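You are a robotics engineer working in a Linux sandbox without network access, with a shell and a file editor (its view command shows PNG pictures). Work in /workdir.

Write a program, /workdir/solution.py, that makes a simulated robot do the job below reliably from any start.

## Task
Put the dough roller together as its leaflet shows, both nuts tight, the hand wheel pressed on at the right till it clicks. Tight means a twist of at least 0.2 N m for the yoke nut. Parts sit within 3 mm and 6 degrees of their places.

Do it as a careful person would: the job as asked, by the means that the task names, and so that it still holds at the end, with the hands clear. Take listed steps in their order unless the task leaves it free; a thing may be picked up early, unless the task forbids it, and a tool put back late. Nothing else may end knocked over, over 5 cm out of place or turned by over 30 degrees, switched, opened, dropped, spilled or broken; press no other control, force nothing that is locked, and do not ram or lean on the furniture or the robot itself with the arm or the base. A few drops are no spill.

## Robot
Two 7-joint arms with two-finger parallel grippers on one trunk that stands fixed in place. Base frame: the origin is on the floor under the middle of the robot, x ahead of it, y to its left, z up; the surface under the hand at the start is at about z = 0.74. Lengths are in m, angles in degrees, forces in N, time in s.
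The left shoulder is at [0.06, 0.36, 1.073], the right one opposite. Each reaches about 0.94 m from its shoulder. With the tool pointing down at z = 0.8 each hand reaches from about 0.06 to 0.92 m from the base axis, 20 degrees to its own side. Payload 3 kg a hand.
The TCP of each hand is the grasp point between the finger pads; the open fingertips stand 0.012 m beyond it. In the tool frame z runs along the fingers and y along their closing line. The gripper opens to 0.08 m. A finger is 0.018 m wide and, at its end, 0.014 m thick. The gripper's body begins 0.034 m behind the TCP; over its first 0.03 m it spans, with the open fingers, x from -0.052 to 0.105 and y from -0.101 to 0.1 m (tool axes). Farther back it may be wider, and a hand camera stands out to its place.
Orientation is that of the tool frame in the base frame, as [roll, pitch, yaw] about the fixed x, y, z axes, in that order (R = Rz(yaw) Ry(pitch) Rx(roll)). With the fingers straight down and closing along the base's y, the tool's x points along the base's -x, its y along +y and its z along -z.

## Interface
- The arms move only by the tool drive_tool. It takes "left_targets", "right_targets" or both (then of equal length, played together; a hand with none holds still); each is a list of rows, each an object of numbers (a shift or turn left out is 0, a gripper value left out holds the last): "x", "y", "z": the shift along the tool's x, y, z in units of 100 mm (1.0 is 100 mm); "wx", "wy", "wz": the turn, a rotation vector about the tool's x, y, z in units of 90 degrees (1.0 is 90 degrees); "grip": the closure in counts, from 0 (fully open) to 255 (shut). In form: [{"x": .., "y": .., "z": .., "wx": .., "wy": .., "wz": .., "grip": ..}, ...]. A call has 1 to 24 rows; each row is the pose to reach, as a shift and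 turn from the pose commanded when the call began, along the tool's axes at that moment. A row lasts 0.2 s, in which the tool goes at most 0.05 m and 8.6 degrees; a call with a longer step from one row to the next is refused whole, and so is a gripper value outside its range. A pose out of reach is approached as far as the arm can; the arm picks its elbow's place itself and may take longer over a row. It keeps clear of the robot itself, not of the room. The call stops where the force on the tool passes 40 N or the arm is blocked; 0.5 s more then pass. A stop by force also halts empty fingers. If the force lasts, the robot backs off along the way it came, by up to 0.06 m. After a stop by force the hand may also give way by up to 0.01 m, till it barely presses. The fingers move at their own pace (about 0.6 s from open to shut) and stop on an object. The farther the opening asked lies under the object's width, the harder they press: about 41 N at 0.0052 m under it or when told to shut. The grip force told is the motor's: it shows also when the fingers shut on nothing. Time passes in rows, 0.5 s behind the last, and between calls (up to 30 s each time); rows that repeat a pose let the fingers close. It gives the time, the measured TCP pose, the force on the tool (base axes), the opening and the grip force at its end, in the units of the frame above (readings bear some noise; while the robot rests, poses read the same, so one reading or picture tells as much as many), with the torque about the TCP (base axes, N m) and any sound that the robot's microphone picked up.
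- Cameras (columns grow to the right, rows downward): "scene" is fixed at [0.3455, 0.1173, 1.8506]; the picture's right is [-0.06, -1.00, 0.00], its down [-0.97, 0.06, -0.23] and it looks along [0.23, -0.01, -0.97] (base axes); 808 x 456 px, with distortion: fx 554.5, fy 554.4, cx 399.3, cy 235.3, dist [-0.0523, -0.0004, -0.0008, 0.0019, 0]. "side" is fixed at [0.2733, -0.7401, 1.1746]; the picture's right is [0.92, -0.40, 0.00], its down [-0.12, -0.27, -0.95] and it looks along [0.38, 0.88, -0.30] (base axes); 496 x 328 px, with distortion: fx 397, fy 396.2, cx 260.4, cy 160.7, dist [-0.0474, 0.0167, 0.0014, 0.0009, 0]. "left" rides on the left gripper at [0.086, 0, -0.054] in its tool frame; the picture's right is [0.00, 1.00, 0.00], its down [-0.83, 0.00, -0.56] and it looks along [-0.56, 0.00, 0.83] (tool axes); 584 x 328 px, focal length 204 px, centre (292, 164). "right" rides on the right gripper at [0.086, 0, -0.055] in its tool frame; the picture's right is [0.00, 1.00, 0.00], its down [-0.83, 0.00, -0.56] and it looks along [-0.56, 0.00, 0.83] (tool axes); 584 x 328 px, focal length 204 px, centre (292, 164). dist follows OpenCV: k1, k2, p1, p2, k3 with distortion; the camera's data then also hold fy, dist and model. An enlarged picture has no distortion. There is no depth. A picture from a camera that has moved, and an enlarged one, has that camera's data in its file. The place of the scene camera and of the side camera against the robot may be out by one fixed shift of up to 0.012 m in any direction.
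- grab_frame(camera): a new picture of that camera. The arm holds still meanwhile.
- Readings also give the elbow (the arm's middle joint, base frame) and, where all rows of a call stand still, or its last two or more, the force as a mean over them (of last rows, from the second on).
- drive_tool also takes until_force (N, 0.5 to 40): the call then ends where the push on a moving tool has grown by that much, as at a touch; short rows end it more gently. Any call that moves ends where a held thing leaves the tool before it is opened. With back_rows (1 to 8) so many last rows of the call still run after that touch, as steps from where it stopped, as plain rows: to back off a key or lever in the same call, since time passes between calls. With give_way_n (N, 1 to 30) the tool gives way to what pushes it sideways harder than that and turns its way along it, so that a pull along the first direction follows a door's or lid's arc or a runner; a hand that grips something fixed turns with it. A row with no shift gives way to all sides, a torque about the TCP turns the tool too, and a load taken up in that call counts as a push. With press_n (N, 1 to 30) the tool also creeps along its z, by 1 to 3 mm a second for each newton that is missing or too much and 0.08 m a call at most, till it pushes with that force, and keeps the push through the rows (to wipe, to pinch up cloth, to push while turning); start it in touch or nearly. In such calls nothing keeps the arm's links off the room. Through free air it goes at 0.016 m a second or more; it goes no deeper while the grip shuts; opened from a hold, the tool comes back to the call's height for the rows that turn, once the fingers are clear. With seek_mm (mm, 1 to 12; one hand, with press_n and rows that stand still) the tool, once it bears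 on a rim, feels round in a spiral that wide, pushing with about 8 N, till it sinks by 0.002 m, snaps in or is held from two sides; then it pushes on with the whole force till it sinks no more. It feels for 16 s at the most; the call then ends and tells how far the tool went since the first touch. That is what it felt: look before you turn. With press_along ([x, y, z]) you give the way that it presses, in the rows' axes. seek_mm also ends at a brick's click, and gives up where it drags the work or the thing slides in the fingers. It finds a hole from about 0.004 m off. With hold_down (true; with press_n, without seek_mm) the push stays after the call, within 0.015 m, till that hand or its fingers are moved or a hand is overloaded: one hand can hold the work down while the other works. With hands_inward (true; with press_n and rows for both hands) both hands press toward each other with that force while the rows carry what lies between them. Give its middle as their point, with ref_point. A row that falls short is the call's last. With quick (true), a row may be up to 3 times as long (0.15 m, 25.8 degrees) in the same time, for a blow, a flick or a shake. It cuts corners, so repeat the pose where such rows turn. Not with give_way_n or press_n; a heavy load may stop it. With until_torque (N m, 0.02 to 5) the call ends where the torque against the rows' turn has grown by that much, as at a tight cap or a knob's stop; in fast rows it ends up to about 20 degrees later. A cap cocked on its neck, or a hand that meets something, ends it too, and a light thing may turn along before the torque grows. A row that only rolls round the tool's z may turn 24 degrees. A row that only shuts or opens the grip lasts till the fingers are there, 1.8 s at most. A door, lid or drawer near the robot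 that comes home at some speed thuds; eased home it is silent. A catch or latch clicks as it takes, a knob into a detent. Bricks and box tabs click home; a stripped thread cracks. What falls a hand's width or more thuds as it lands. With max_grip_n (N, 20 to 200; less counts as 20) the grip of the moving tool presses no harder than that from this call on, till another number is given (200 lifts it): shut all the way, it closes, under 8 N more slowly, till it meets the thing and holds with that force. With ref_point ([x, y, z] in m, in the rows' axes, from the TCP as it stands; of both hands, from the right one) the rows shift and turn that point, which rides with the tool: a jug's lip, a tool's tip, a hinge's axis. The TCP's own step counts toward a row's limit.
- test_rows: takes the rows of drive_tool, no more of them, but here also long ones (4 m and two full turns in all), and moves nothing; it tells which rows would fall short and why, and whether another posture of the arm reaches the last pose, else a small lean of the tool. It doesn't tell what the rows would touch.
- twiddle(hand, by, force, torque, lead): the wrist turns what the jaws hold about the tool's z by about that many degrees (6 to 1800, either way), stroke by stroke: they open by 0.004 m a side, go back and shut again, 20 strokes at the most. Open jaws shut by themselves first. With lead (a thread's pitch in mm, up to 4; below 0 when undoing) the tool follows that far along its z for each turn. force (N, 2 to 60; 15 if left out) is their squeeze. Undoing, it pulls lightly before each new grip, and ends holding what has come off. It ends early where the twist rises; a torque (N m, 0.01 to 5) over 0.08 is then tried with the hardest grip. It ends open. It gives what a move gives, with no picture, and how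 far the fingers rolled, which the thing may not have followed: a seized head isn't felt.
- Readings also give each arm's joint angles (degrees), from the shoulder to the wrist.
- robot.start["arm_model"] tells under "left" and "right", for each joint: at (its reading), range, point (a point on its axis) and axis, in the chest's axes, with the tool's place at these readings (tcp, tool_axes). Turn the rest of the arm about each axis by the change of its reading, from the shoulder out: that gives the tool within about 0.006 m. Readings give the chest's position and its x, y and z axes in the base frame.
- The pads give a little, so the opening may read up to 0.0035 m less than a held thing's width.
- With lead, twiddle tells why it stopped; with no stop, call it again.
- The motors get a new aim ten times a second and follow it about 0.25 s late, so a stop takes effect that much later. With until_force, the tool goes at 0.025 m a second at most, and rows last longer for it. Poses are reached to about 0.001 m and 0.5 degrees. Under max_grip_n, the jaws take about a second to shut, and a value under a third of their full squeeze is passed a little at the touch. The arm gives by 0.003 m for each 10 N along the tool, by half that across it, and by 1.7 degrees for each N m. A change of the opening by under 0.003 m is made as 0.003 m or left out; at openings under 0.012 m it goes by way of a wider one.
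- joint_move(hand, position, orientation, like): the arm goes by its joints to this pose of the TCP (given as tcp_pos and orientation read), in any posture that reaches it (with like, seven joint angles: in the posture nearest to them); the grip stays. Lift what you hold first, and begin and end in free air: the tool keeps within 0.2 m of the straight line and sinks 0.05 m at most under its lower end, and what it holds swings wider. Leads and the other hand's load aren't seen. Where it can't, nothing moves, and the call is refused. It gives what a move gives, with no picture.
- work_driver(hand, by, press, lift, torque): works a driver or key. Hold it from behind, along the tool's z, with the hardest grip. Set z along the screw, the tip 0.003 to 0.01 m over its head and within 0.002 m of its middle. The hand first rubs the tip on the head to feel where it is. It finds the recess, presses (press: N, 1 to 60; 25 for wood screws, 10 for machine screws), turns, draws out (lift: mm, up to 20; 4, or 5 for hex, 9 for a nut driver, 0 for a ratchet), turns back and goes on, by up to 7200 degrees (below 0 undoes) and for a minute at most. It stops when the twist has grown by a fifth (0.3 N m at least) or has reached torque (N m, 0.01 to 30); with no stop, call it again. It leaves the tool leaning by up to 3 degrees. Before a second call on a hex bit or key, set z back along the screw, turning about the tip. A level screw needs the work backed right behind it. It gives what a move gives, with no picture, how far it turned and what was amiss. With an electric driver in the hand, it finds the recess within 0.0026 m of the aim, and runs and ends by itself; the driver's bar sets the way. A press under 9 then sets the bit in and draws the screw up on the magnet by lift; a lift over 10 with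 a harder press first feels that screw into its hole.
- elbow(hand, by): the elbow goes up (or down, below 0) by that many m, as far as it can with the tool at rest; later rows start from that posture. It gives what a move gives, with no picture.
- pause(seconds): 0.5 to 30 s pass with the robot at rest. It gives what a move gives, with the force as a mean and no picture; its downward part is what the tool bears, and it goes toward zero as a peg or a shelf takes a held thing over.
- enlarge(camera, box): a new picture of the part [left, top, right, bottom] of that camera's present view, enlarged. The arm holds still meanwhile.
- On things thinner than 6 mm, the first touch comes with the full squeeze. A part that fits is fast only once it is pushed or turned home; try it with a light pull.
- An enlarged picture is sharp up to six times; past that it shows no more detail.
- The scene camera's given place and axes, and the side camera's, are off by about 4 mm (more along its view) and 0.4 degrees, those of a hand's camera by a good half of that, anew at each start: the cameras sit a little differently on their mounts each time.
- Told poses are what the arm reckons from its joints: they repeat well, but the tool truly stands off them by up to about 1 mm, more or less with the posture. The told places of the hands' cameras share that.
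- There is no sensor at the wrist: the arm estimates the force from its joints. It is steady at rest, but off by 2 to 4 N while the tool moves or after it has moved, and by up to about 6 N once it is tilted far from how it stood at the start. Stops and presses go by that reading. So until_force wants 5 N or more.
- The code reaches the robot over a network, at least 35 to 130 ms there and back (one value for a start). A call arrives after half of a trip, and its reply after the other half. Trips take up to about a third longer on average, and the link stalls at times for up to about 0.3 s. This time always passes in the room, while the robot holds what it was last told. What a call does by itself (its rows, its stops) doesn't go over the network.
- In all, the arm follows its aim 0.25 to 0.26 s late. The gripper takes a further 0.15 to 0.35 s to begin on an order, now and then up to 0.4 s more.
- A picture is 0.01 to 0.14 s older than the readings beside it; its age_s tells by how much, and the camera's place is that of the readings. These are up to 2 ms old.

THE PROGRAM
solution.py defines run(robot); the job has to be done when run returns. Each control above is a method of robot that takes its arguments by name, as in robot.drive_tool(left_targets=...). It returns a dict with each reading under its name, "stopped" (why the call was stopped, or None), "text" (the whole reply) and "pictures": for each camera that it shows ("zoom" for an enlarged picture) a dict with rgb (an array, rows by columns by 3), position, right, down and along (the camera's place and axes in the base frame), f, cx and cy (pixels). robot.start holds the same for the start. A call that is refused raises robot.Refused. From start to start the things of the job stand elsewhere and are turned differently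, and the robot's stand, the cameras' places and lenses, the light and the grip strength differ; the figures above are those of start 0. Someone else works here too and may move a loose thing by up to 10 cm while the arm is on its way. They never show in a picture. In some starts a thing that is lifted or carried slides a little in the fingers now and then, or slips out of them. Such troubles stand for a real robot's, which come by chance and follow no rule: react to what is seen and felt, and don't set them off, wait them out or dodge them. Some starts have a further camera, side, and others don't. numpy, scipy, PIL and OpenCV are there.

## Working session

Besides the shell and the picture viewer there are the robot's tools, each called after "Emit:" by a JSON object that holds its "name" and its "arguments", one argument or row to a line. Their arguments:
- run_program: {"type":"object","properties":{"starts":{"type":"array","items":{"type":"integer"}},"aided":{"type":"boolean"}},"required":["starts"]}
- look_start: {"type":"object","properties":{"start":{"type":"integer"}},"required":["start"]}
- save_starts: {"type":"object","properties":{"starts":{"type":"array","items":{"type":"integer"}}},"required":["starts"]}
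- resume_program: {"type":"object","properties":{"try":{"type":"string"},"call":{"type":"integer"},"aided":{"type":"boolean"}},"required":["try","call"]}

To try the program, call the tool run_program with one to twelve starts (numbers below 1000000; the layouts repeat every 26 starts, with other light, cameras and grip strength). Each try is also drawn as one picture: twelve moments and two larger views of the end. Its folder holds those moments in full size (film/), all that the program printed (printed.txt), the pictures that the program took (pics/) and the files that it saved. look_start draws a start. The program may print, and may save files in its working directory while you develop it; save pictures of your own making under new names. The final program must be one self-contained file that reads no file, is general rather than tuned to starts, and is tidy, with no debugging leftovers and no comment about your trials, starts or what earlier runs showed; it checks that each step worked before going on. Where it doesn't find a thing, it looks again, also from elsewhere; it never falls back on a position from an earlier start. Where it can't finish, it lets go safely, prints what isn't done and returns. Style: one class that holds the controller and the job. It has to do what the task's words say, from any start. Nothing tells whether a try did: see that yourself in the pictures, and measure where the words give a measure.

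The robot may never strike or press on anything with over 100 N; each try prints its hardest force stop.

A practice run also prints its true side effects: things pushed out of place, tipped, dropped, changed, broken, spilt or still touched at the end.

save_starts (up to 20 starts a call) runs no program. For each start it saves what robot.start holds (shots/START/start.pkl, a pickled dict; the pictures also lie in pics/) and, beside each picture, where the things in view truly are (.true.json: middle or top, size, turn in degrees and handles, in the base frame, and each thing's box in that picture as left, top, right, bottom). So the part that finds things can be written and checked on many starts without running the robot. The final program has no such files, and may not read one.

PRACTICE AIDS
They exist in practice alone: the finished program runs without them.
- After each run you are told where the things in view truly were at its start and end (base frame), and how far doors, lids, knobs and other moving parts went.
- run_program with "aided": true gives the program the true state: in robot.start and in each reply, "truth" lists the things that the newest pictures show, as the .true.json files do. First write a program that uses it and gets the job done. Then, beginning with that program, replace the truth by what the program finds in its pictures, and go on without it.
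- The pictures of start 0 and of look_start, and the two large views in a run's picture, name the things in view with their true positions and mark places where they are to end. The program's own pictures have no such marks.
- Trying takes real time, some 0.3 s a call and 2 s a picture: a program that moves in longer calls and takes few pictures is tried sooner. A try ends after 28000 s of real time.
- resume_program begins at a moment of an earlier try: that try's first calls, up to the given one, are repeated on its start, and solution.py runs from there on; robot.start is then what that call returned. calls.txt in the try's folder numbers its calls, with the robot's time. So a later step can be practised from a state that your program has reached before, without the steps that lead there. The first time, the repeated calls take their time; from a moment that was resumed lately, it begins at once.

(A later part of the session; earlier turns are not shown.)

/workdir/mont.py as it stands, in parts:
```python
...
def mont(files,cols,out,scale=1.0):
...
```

View /workdir/v/a.png

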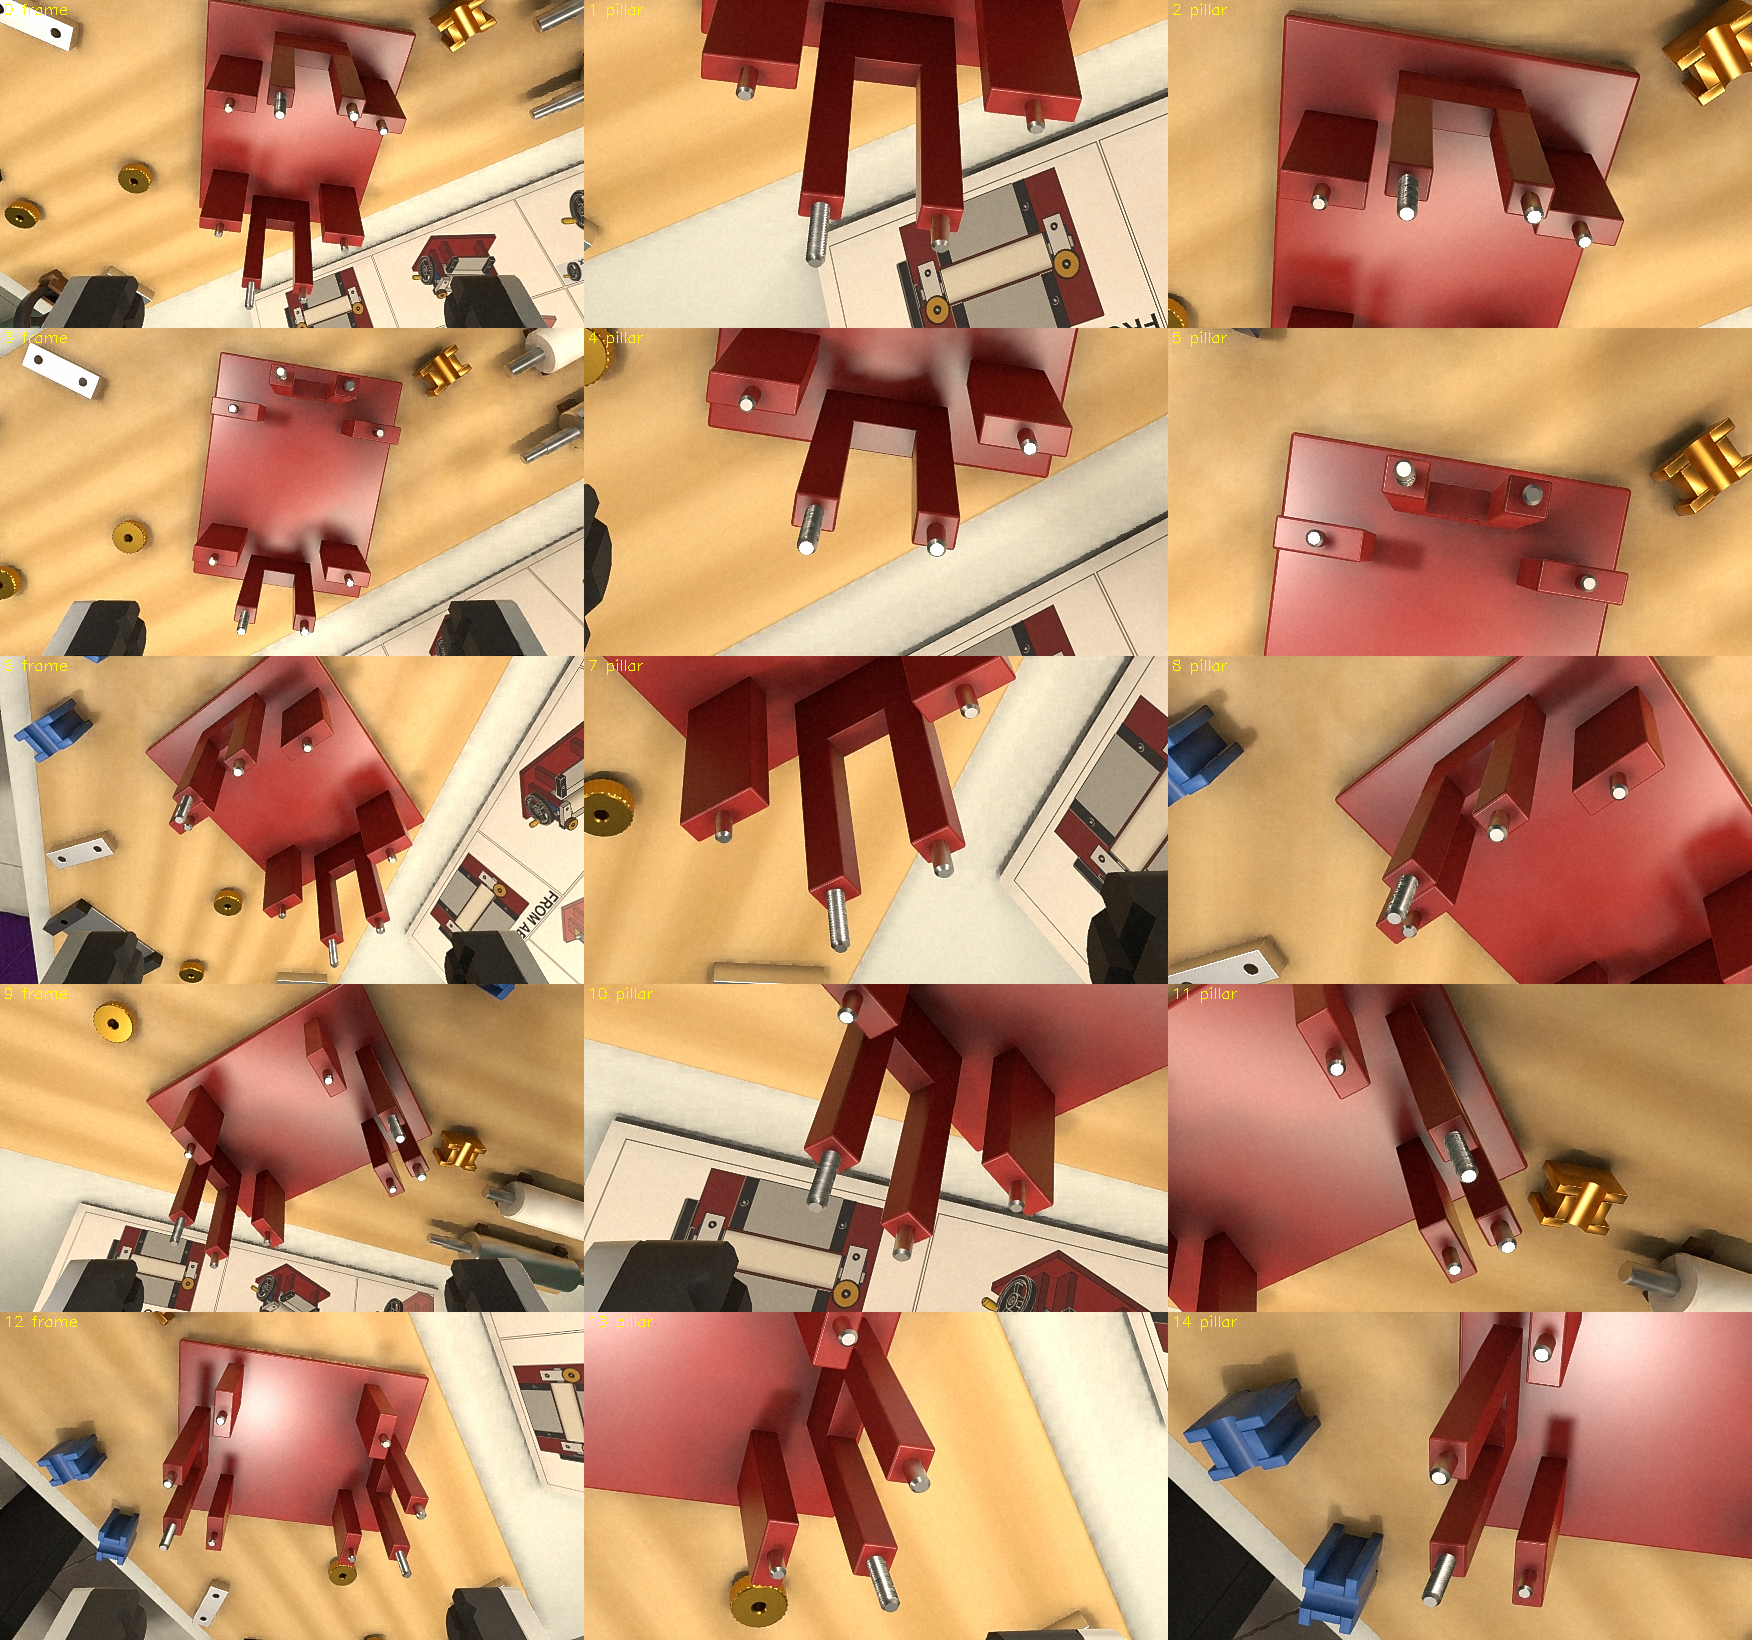

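View /workdir/v/b.png

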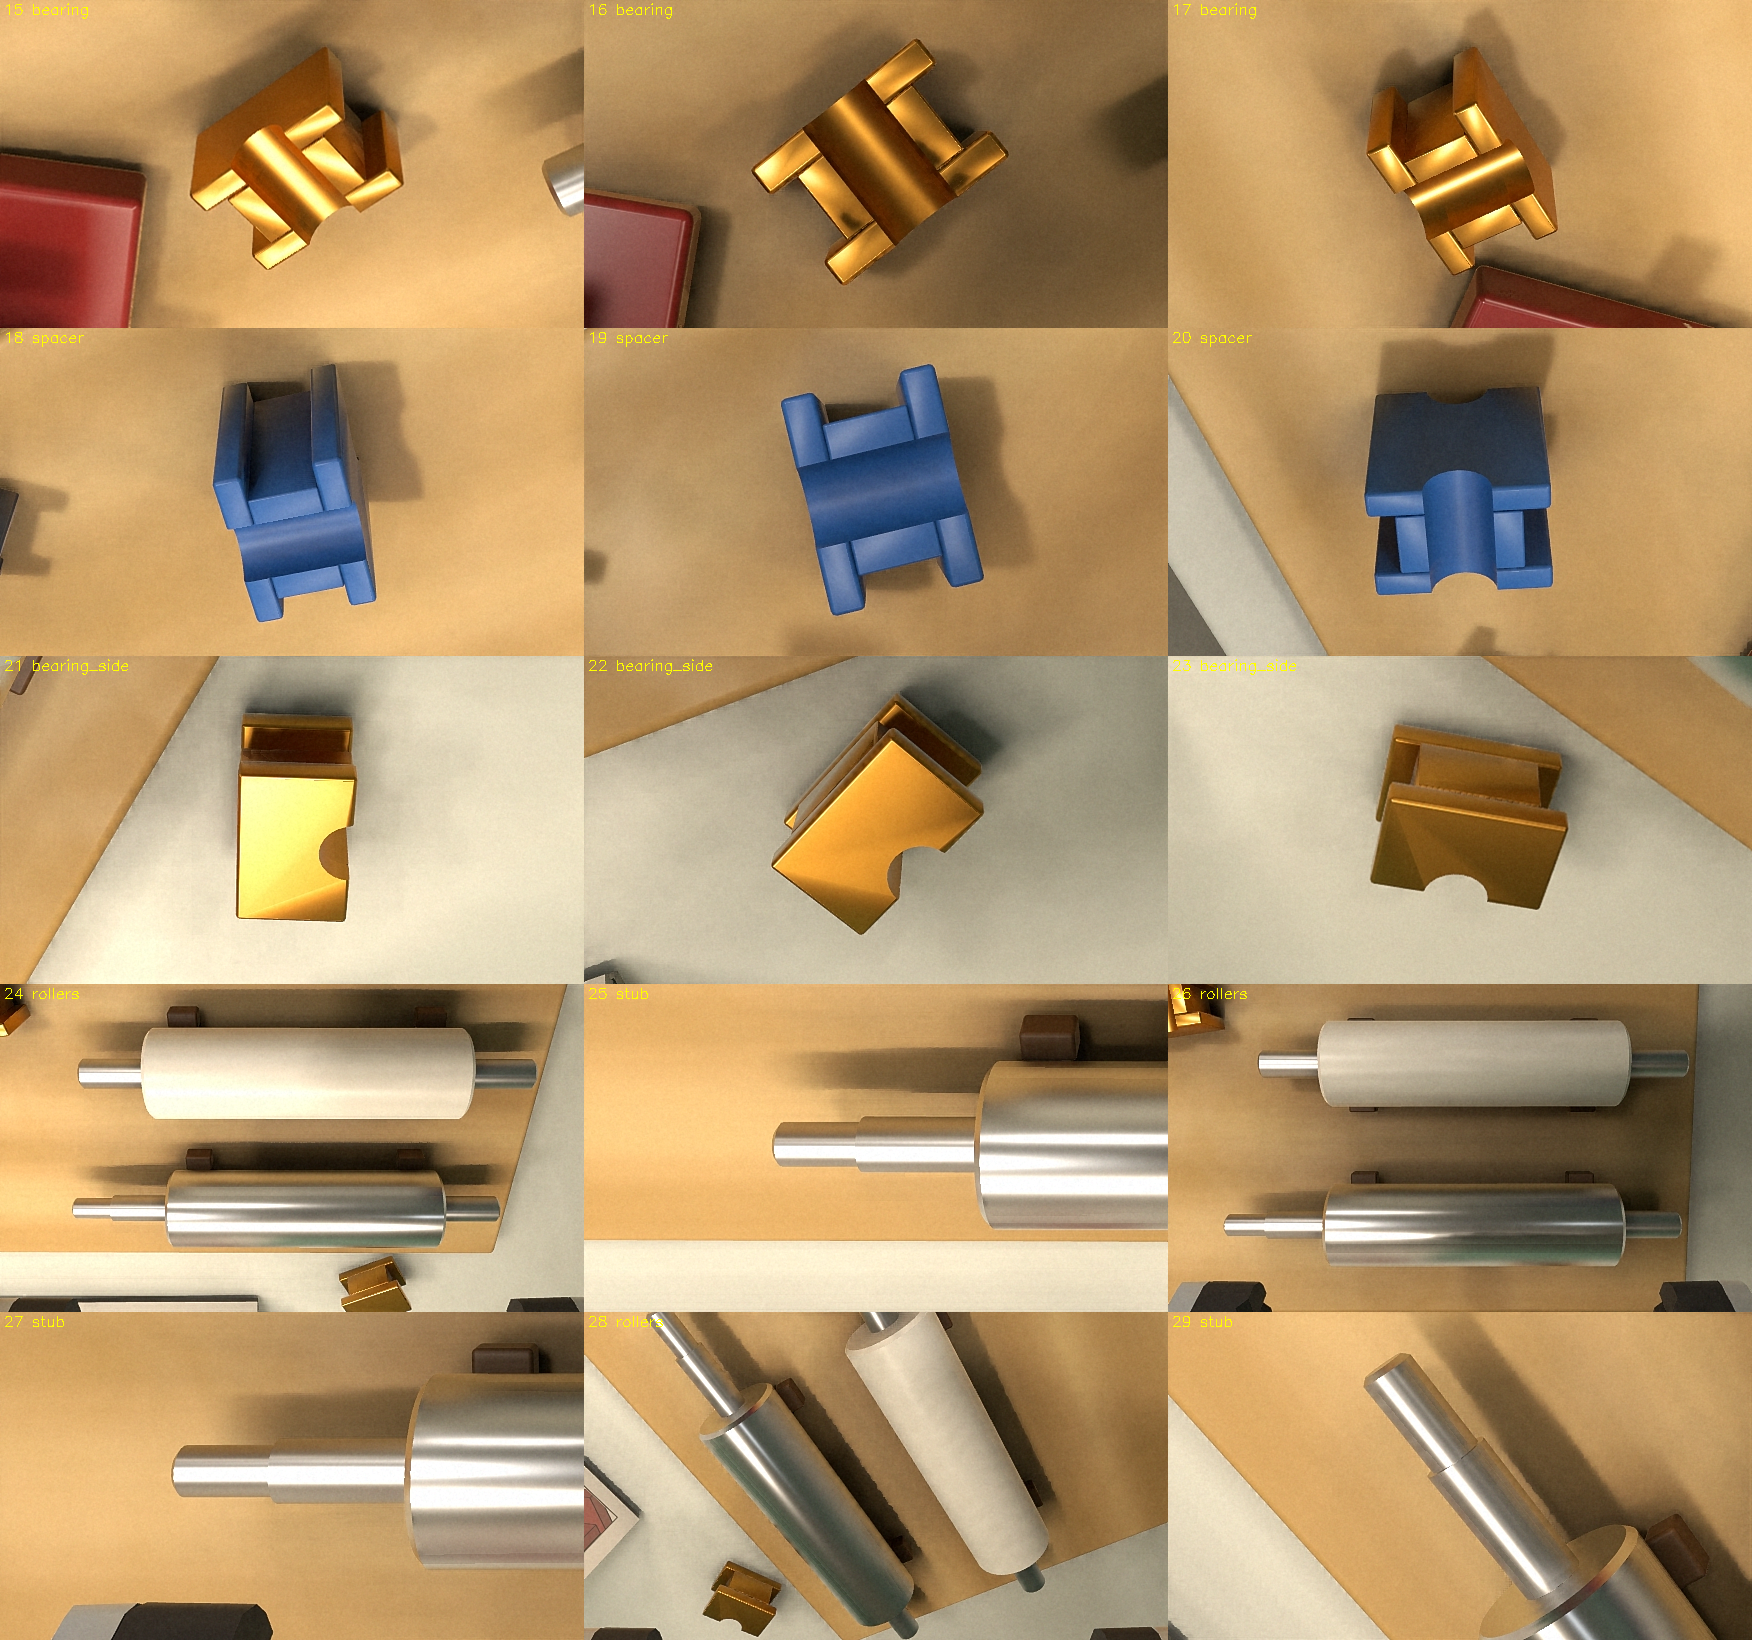

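View /workdir/v/c.png

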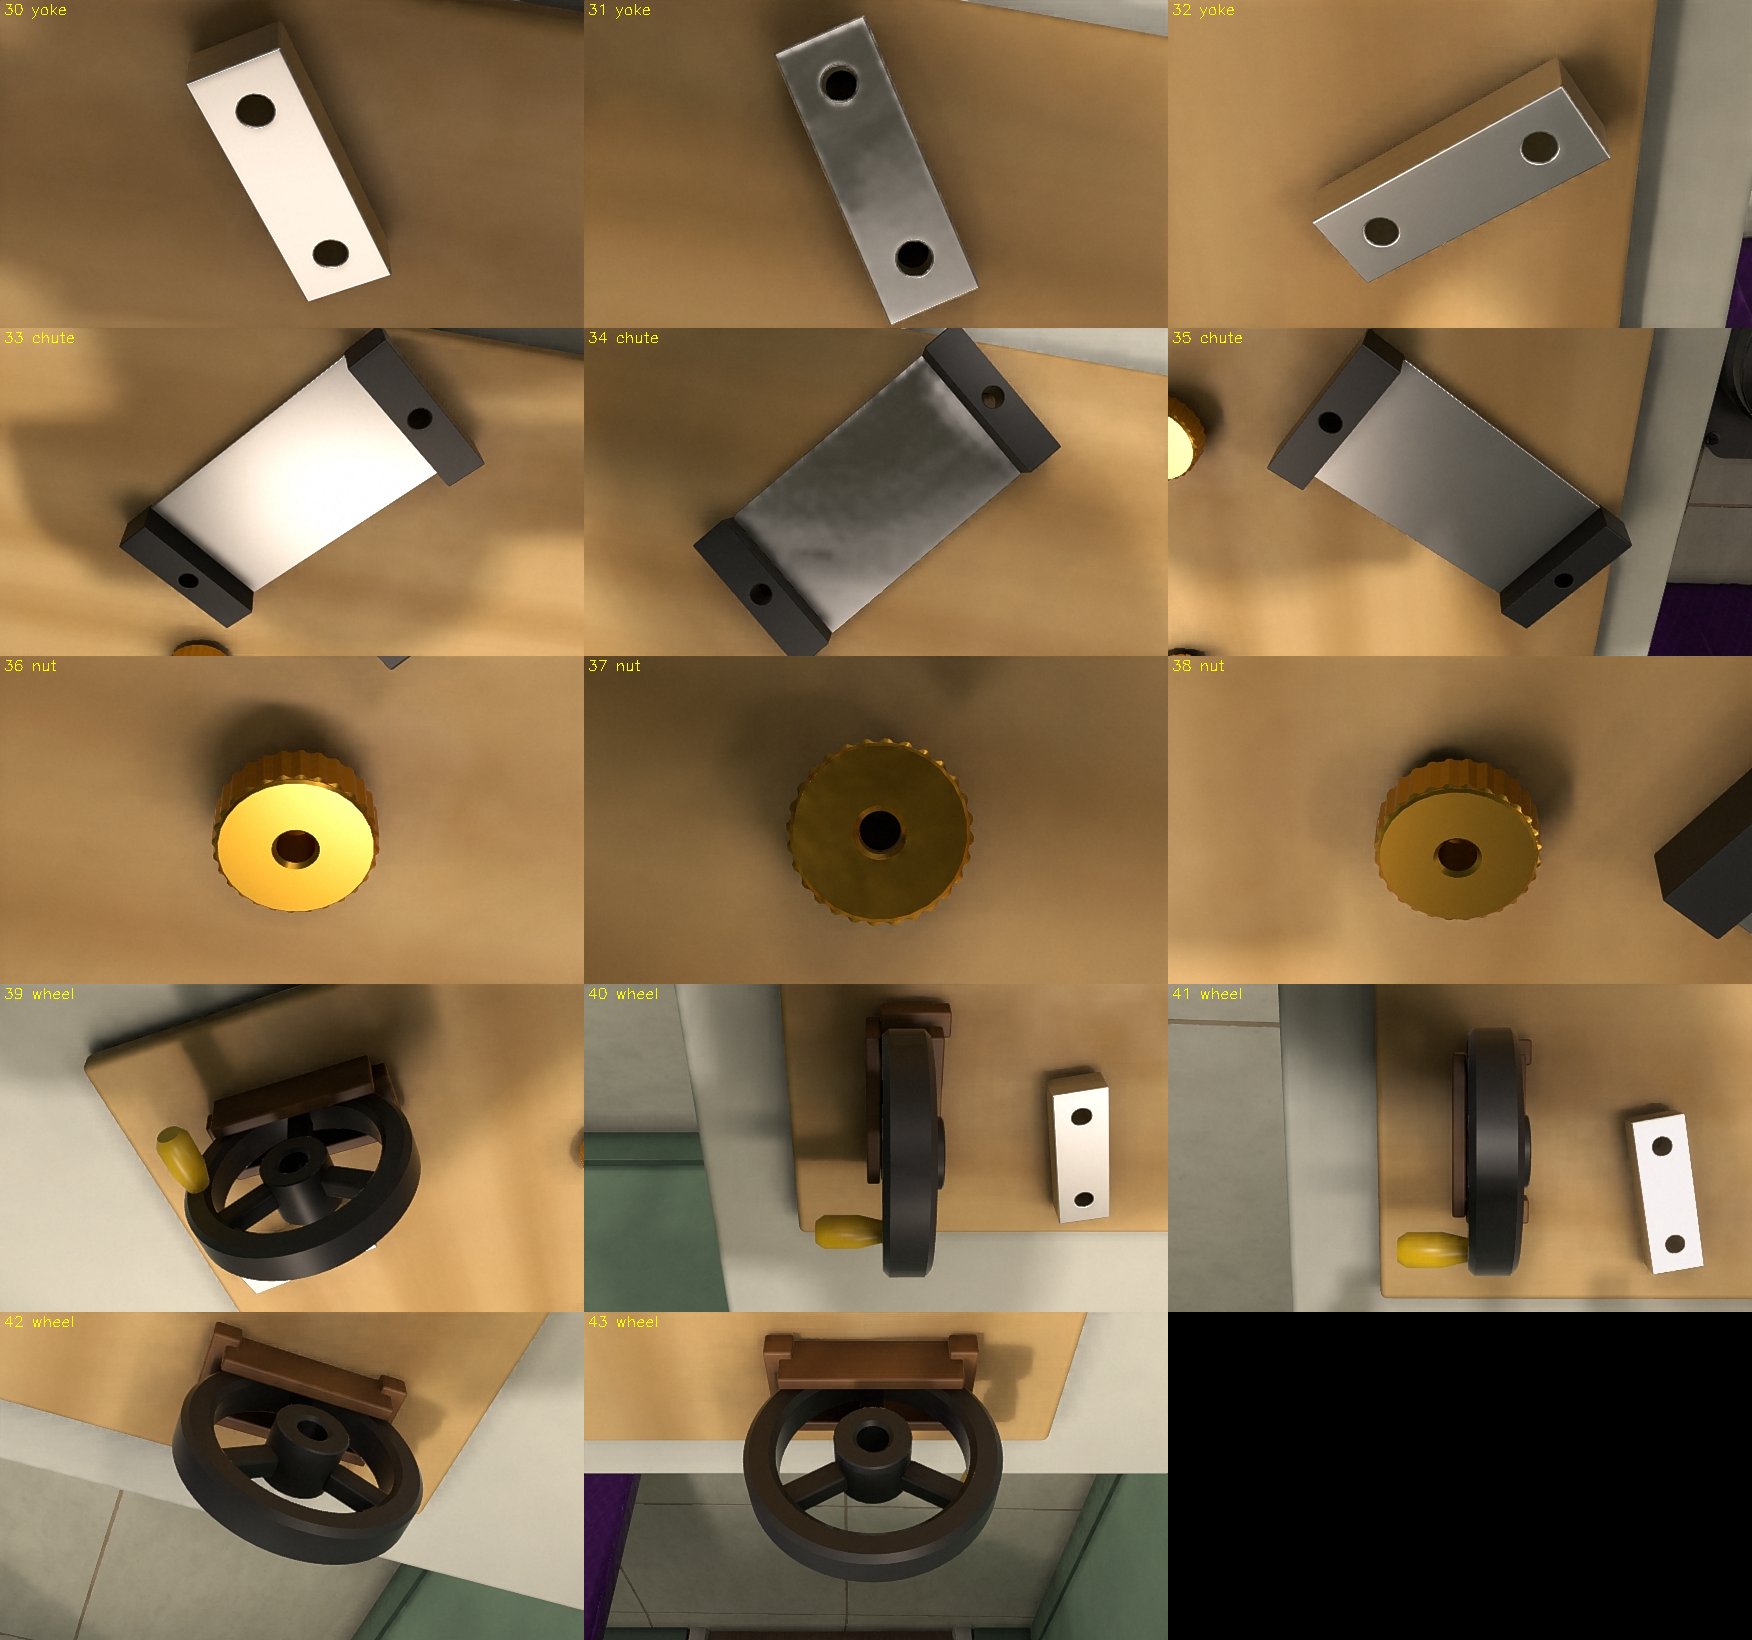

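```bash
cd /workdir; cat > geo.py <<'EOF'
import numpy as np, cv2, pickle
from scipy.spatial.transform import Rotation as Ro
from scipy.ndimage import map_coordinates
np.set_printoptions(precision=2,suppress=True,linewidth=200)
E=np.eye(3)
class M:
    def __init__(s): s.P=[];s.T=[];s.boxes=[];s.cyls=[]
    def line(s,a,b,n=8):
        a=np.array(a,float);b=np.array(b,float);t=(np.arange(n)+.5)/n*0.9+0.05
        s.P+=list(a+t[:,None]*(b-a)); s.T+=[(b-a)/np.linalg.norm(b-a)]*n
    def arc(s,c,ax,r,a0=0,a1=360,n=16):
        u,v=E[(ax+1)%3],E[(ax+2)%3]; a=np.radians(a0+(np.arange(n)+.5)/n*(a1-a0))[:,None]
        s.P+=list(np.array(c)+r*(np.cos(a)*u+np.sin(a)*v)); s.T+=list(-np.sin(a)*u+np.cos(a)*v)
    def solid(s,lo,hi): s.boxes.append((np.minimum(lo,hi).astype(float),np.maximum(lo,hi).astype(float)))
    def box(s,lo,hi,n=8):
        s.solid(lo,hi); B=np.array([lo,hi],float)
        for ax in range(3):
            for i in(0,1):
                for j in(0,1):
                    a=B[0].copy();a[(ax+1)%3]=B[i,(ax+1)%3];a[(ax+2)%3]=B[j,(ax+2)%3];b=a.copy();b[ax]=B[1,ax]; s.line(a,b,n)
    def cyl(s,c,ax,r,h,ends=(0,1),n=16):
        c=np.array(c,float); s.cyls.append((c,ax,r,h))
        for e in ends: s.arc(c+E[ax]*h*e,ax,r,n=n)
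    def samples(s,eye):
        P=list(s.P);T=list(s.T)
        for c,ax,r,h in s.cyls:
            d=eye-c; d[ax]=0; L=np.linalg.norm(d); d/=L; w=np.cross(E[ax],d); k=min(r/L,1)
            for sg in(-1,1):
                for t in np.linspace(.1,.9,8): P.append(c+r*(k*d+sg*np.sqrt(1-k*k)*w)+E[ax]*h*t);T.append(E[ax])
        return np.array(P),np.array(T)
    def visible(s,P,eye):
        D=eye-P; vis=np.ones(len(P),bool)
        for lo,hi in s.boxes:
            a=(lo+.15-P)/D;b=(hi-.15-P)/D
            t0=np.minimum(a,b).max(1);t1=np.maximum(a,b).min(1); vis&=~((t0<t1)&(t1>0))
        for c,ax,r,h in s.cyls:
            o=[i for i in range(3) if i!=ax]; Q=P-c
            A=(D[:,o]**2).sum(1);B=(Q[:,o]*D[:,o]).sum(1);C=(Q[:,o]**2).sum(1)-(r-.15)**2; q=B*B-A*C; sq=np.sqrt(np.maximum(q,0))
            a=(min(0,h)+.15-Q[:,ax])/D[:,ax];b=(max(0,h)-.15-Q[:,ax])/D[:,ax]
            t0=np.maximum((-B-sq)/A,np.minimum(a,b));t1=np.minimum((-B+sq)/A,np.maximum(a,b)); vis&=~((q>0)&(t0<t1)&(t1>0))
        return vis
def camof(pic,cal):
    C=np.array([pic['right'],pic['down'],pic['along']]).T; U,_,V=np.linalg.svd(C); C=U@V
    return pic['position']*1000+C@cal[:3], C@Ro.from_rotvec(cal[3:6],degrees=True).as_matrix()
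def proj(pic,cal,X):
    c,C=camof(pic,cal); V=(X-c)@C
    return V[:,:2]/V[:,2:]*pic['f']+[pic['cx']-.5,pic['cy']-.5]
def grad(pic):
    if 'g' not in pic:
        im=cv2.GaussianBlur(np.sqrt(pic['rgb'].astype(np.float32)+5)*16,(0,0),0.9); pic['g']=(cv2.Sobel(im,-1,1,0)/8,cv2.Sobel(im,-1,0,1)/8)
    return pic['g']
def search(pic,uv,n,rng):
    gx,gy=grad(pic); t=np.arange(-rng,rng+.01,.25)
    X=(uv[:,0,None]+n[:,0,None]*t).astype(np.float32);Y=(uv[:,1,None]+n[:,1,None]*t).astype(np.float32)
    a=cv2.remap(gx,X,Y,cv2.INTER_CUBIC);b=cv2.remap(gy,X,Y,cv2.INTER_CUBIC)
    g=np.linalg.norm(a*n[:,0,None,None]+b*n[:,1,None,None],axis=2)-np.linalg.norm(a*n[:,1,None,None]-b*n[:,0,None,None],axis=2)
    pk=np.zeros_like(g); pk[:,1:-1]=np.where((g[:,1:-1]>=g[:,:-2])&(g[:,1:-1]>=g[:,2:]),g[:,1:-1],0)
    k=(pk*np.exp(-(t/rng)**2*1.5)).argmax(1); return t[k],pk[np.arange(len(k)),k]
def pose_of(x): return Ro.from_euler('xyz',x[3:6],degrees=True).as_matrix(),x[:3]
def fitgeo(items,par,free,cal,calfree=True,rngs=(14,10,7,5,4,3,3,2,2),out=None):
    """items: list of (builder,pose6(list, mm/deg),posefree idx,[pics])"""
    names=list(free); x=np.r_[[par[k] for k in names],cal,np.concatenate([i[1] for i in items])].astype(float); n=len(names)
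    fr=list(range(n))+(list(range(n,n+6)) if calfree else [])+[n+6+6*j+k for j,it in enumerate(items) for k in it[2]]
    def ev(x):
        p=dict(par);p.update(zip(names,x[:n]));cal=x[n:n+6];o=[]
        for j,it in enumerate(items):
            m=it[0](p);R,t=pose_of(x[n+6+6*j:][:6])
            for pic in it[3]:
                eye=R.T@(camof(pic,cal)[0]-t);P,T=m.samples(eye);uv=proj(pic,cal,P@R.T+t);o.append((pic,uv,m,P,T,eye,R,t))
        return o
    for ii,rng in enumerate(rngs):
        o=ev(x);sel=[];N=[];d=[];w=[]
        for pic,uv,m,P,T,eye,R,t in o:
            tt=proj(pic,x[n:n+6],(P+T*.1)@R.T+t)-uv;tt/=np.linalg.norm(tt,axis=1)[:,None]+1e-9;nn=np.c_[-tt[:,1],tt[:,0]]
            v=m.visible(P,eye)&(uv>4).all(1)&(uv<[580,322]).all(1);sel.append(v);N.append(nn[v])
            dd,g=search(pic,uv[v],nn[v],rng);d.append(dd);w.append(np.clip(g/8,0,1)**2)
        d=np.concatenate(d);w=np.concatenate(w)
        f=lambda o:np.concatenate([(a[1][v]*nn).sum(1) for a,v,nn in zip(o,sel,N)])
        f0=f(o);J=[]
        for k in fr: y=x.copy();y[k]+=.01;J.append((f(ev(y))-f0)/.01)
        J=np.array(J).T;dx=np.zeros(len(fr))
        lam=np.array([(300 if k<n else 30) if ii<3 else 3. for k in fr])
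        for _ in range(8):
            r=d-J@dx;ww=w/(1+(r/(rng/4))**2)**2;dx=np.linalg.solve(J.T@(J*ww[:,None])+np.diag(lam),J.T@(ww*d))
        x[fr]+=dx
    print('rms',np.sqrt((ww*r*r).sum()/ww.sum()),'n',len(r),ww.sum());print({k:round(float(v),2) for k,v in zip(names,x[:n])});print('cal',x[n:n+6]);print(x[n+6:].reshape(-1,6))
    if out:
        ims=[]
        for pic,uv,m,P,T,eye,R,t in ev(x):
            im=pic['rgb'][:,:,::-1].copy()
            for u in uv[m.visible(P,eye)]: cv2.circle(im,tuple(int(a*8) for a in np.clip(u,-999,999)),8,(0,255,0),-1,cv2.LINE_AA,3)
            ims.append(im)
        from mont import mont; mont(ims[:9],3,out)
    p=dict(par);p.update(zip(names,x[:n]));return p,x[n:n+6],x[n+6:].reshape(-1,6)
EOF
cat > g1.py <<'EOF'
from geo import *
P=pickle.load(open('runs/003_start0/pics.pkl','rb'))
def frame(p):
    m=M(); m.box([-95,-75,0],[95,75,p['bh']],14)
    for s in(-1,1):
        x0,x1=s*p['px0'],s*p['px1']
        m.solid([x0,-p['py1'],p['bh']],[x1,p['py1'],p['sz']])
        for x in(x0,x1): m.line([x,-p['py0'],p['sz']],[x,p['py0'],p['sz']])
        for t in(-1,1):
            m.box([x0,t*p['py0'],p['bh']+1],[x1,t*p['py1'],p['pz']])
            m.cyl([s*p['pinx'],t*p['piny'],p['pz']],2,p['sr'] if t>0 else p['pr'],(p['stz'] if t>0 else p['pinz'])-p['pz']-1,ends=(),n=10)
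            m.arc([s*p['pinx'],t*p['piny'],(p['stz'] if t>0 else p['pinz'])],2,p['tr'])
            m.box([s*p['lx0'],t*p['ly0'],p['bh']],[s*p['lx1'],t*p['ly1'],p['lz']])
            m.cyl([s*p['lpx'],t*p['lpy'],p['lz']],2,p['lr'],p['lpz']-p['lz']-1,ends=(),n=10)
            m.arc([s*p['lpx'],t*p['lpy'],p['lpz']],2,p['ltr'])
    return m
par=dict(bh=10,px0=69,px1=81,py0=12,py1=24,sz=40,pz=108,pinx=75,piny=18,sr=3,pr=3,stz=132,pinz=118,tr=2.2,lx0=47,lx1=57,ly0=35,ly1=65,lz=70,lpx=52,lpy=50,lr=3,lpz=80,ltr=2.2)
if __name__=='__main__':
    def tri(obs):
        A=np.zeros((3,3));b=np.zeros(3)
        for i,u,v in obs:
            p=P[i];d=p['right']*(u-i%3*584-p['cx'])/p['f']+p['down']*(v-i//3*328-p['cy'])/p['f']+p['along'];d/=np.linalg.norm(d);Q=E-np.outer(d,d);A+=Q;b+=Q@p['position']*1000
        return Ro.from_euler('z',141,degrees=True).inv().apply(np.linalg.solve(A,b)-[687,64,752])
    print('stud',tri([(1,816,262),(4,807,548),(7,839,947),(10,817,1205),(13,890,1604)]))
    print('pin',tri([(1,940,244),(4,936,548),(7,943,870),(10,902,1253),(13,920,1483)]))
    print('lpin',tri([(1,744,93),(4,747,404),(7,723,835),(13,778,1572)]))
    print('lcorner',tri([(1,701,78),(4,708,397),(7,681,829)]))
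    print('lcorner',tri([(1,797,87),(4,796,415),(7,743,849)]))
    print('slot',tri([(1,855,57),(4,854,422),(7,833,739)]))
    print('pillar',tri([(1,964,207),(4,959,516),(7,962,837)]))
EOF
python3 g1.py
```

```text
stud [-74.34  19.78 128.7 ]
pin [-74.79 -18.21 117.73]
lpin [-51.64  48.75  84.77]
lcorner [-51.73  64.01  77.45]
lcorner [-44.18  33.04  97.73]
slot [-70.66  12.88  40.56]
pillar [-70.39 -25.61 108.36]
```

```bash
cd /workdir; cat > g1b.py <<'EOF'
from g1 import *
par.update(lz=77,lpz=85,lpy=48,ly0=33,ly1=64,py0=13,py1=25,piny=19,stz=130,sz=40)
items=[(frame,[687,64,752,0,0,141],[0,1,2,5],P[:15])]
p,cal,x=fitgeo(items,par,[],np.zeros(6),rngs=(14,10,8))
items=[(frame,x[0],[0,1,2,5],P[:15])]
p,cal,x=fitgeo(items,par,list(par),cal,rngs=(10,10,8,8,6,5,4,3,3,2,2),out='v/a.png')
pickle.dump(cal,open('cal_left0.pkl','wb'))
EOF
python3 g1b.py
```

```text
rms 0.982781524534811 n 8317 4452.899335951921
{}
cal [ 0.09  1.28 -3.01  0.12 -0.05  0.14]
[[686.57  63.61 753.76   0.     0.   140.6 ]]
rms 0.2786976686444131 n 8270 3565.691757465801
{'bh': 10.62, 'px0': 69.65, 'px1': 81.51, 'py0': 12.66, 'py1': 26.23, 'sz': 41.68, 'pz': 108.0, 'pinx': 75.67, 'piny': 19.39, 'sr': 3.02, 'pr': 3.02, 'stz': 129.5, 'pinz': 119.46, 'tr': 2.0, 'lx0': 46.61, 'lx1': 58.13, 'ly0': 32.52, 'ly1': 64.17, 'lz': 74.88, 'lpx': 52.45, 'lpy': 48.46, 'lr': 3.04, 'lpz': 86.22, 'ltr': 2.01}
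cal [ 0.08 -0.12 -5.04 -0.15 -0.03  0.21]
[[686.57  63.66 754.21   0.     0.   140.53]]
```

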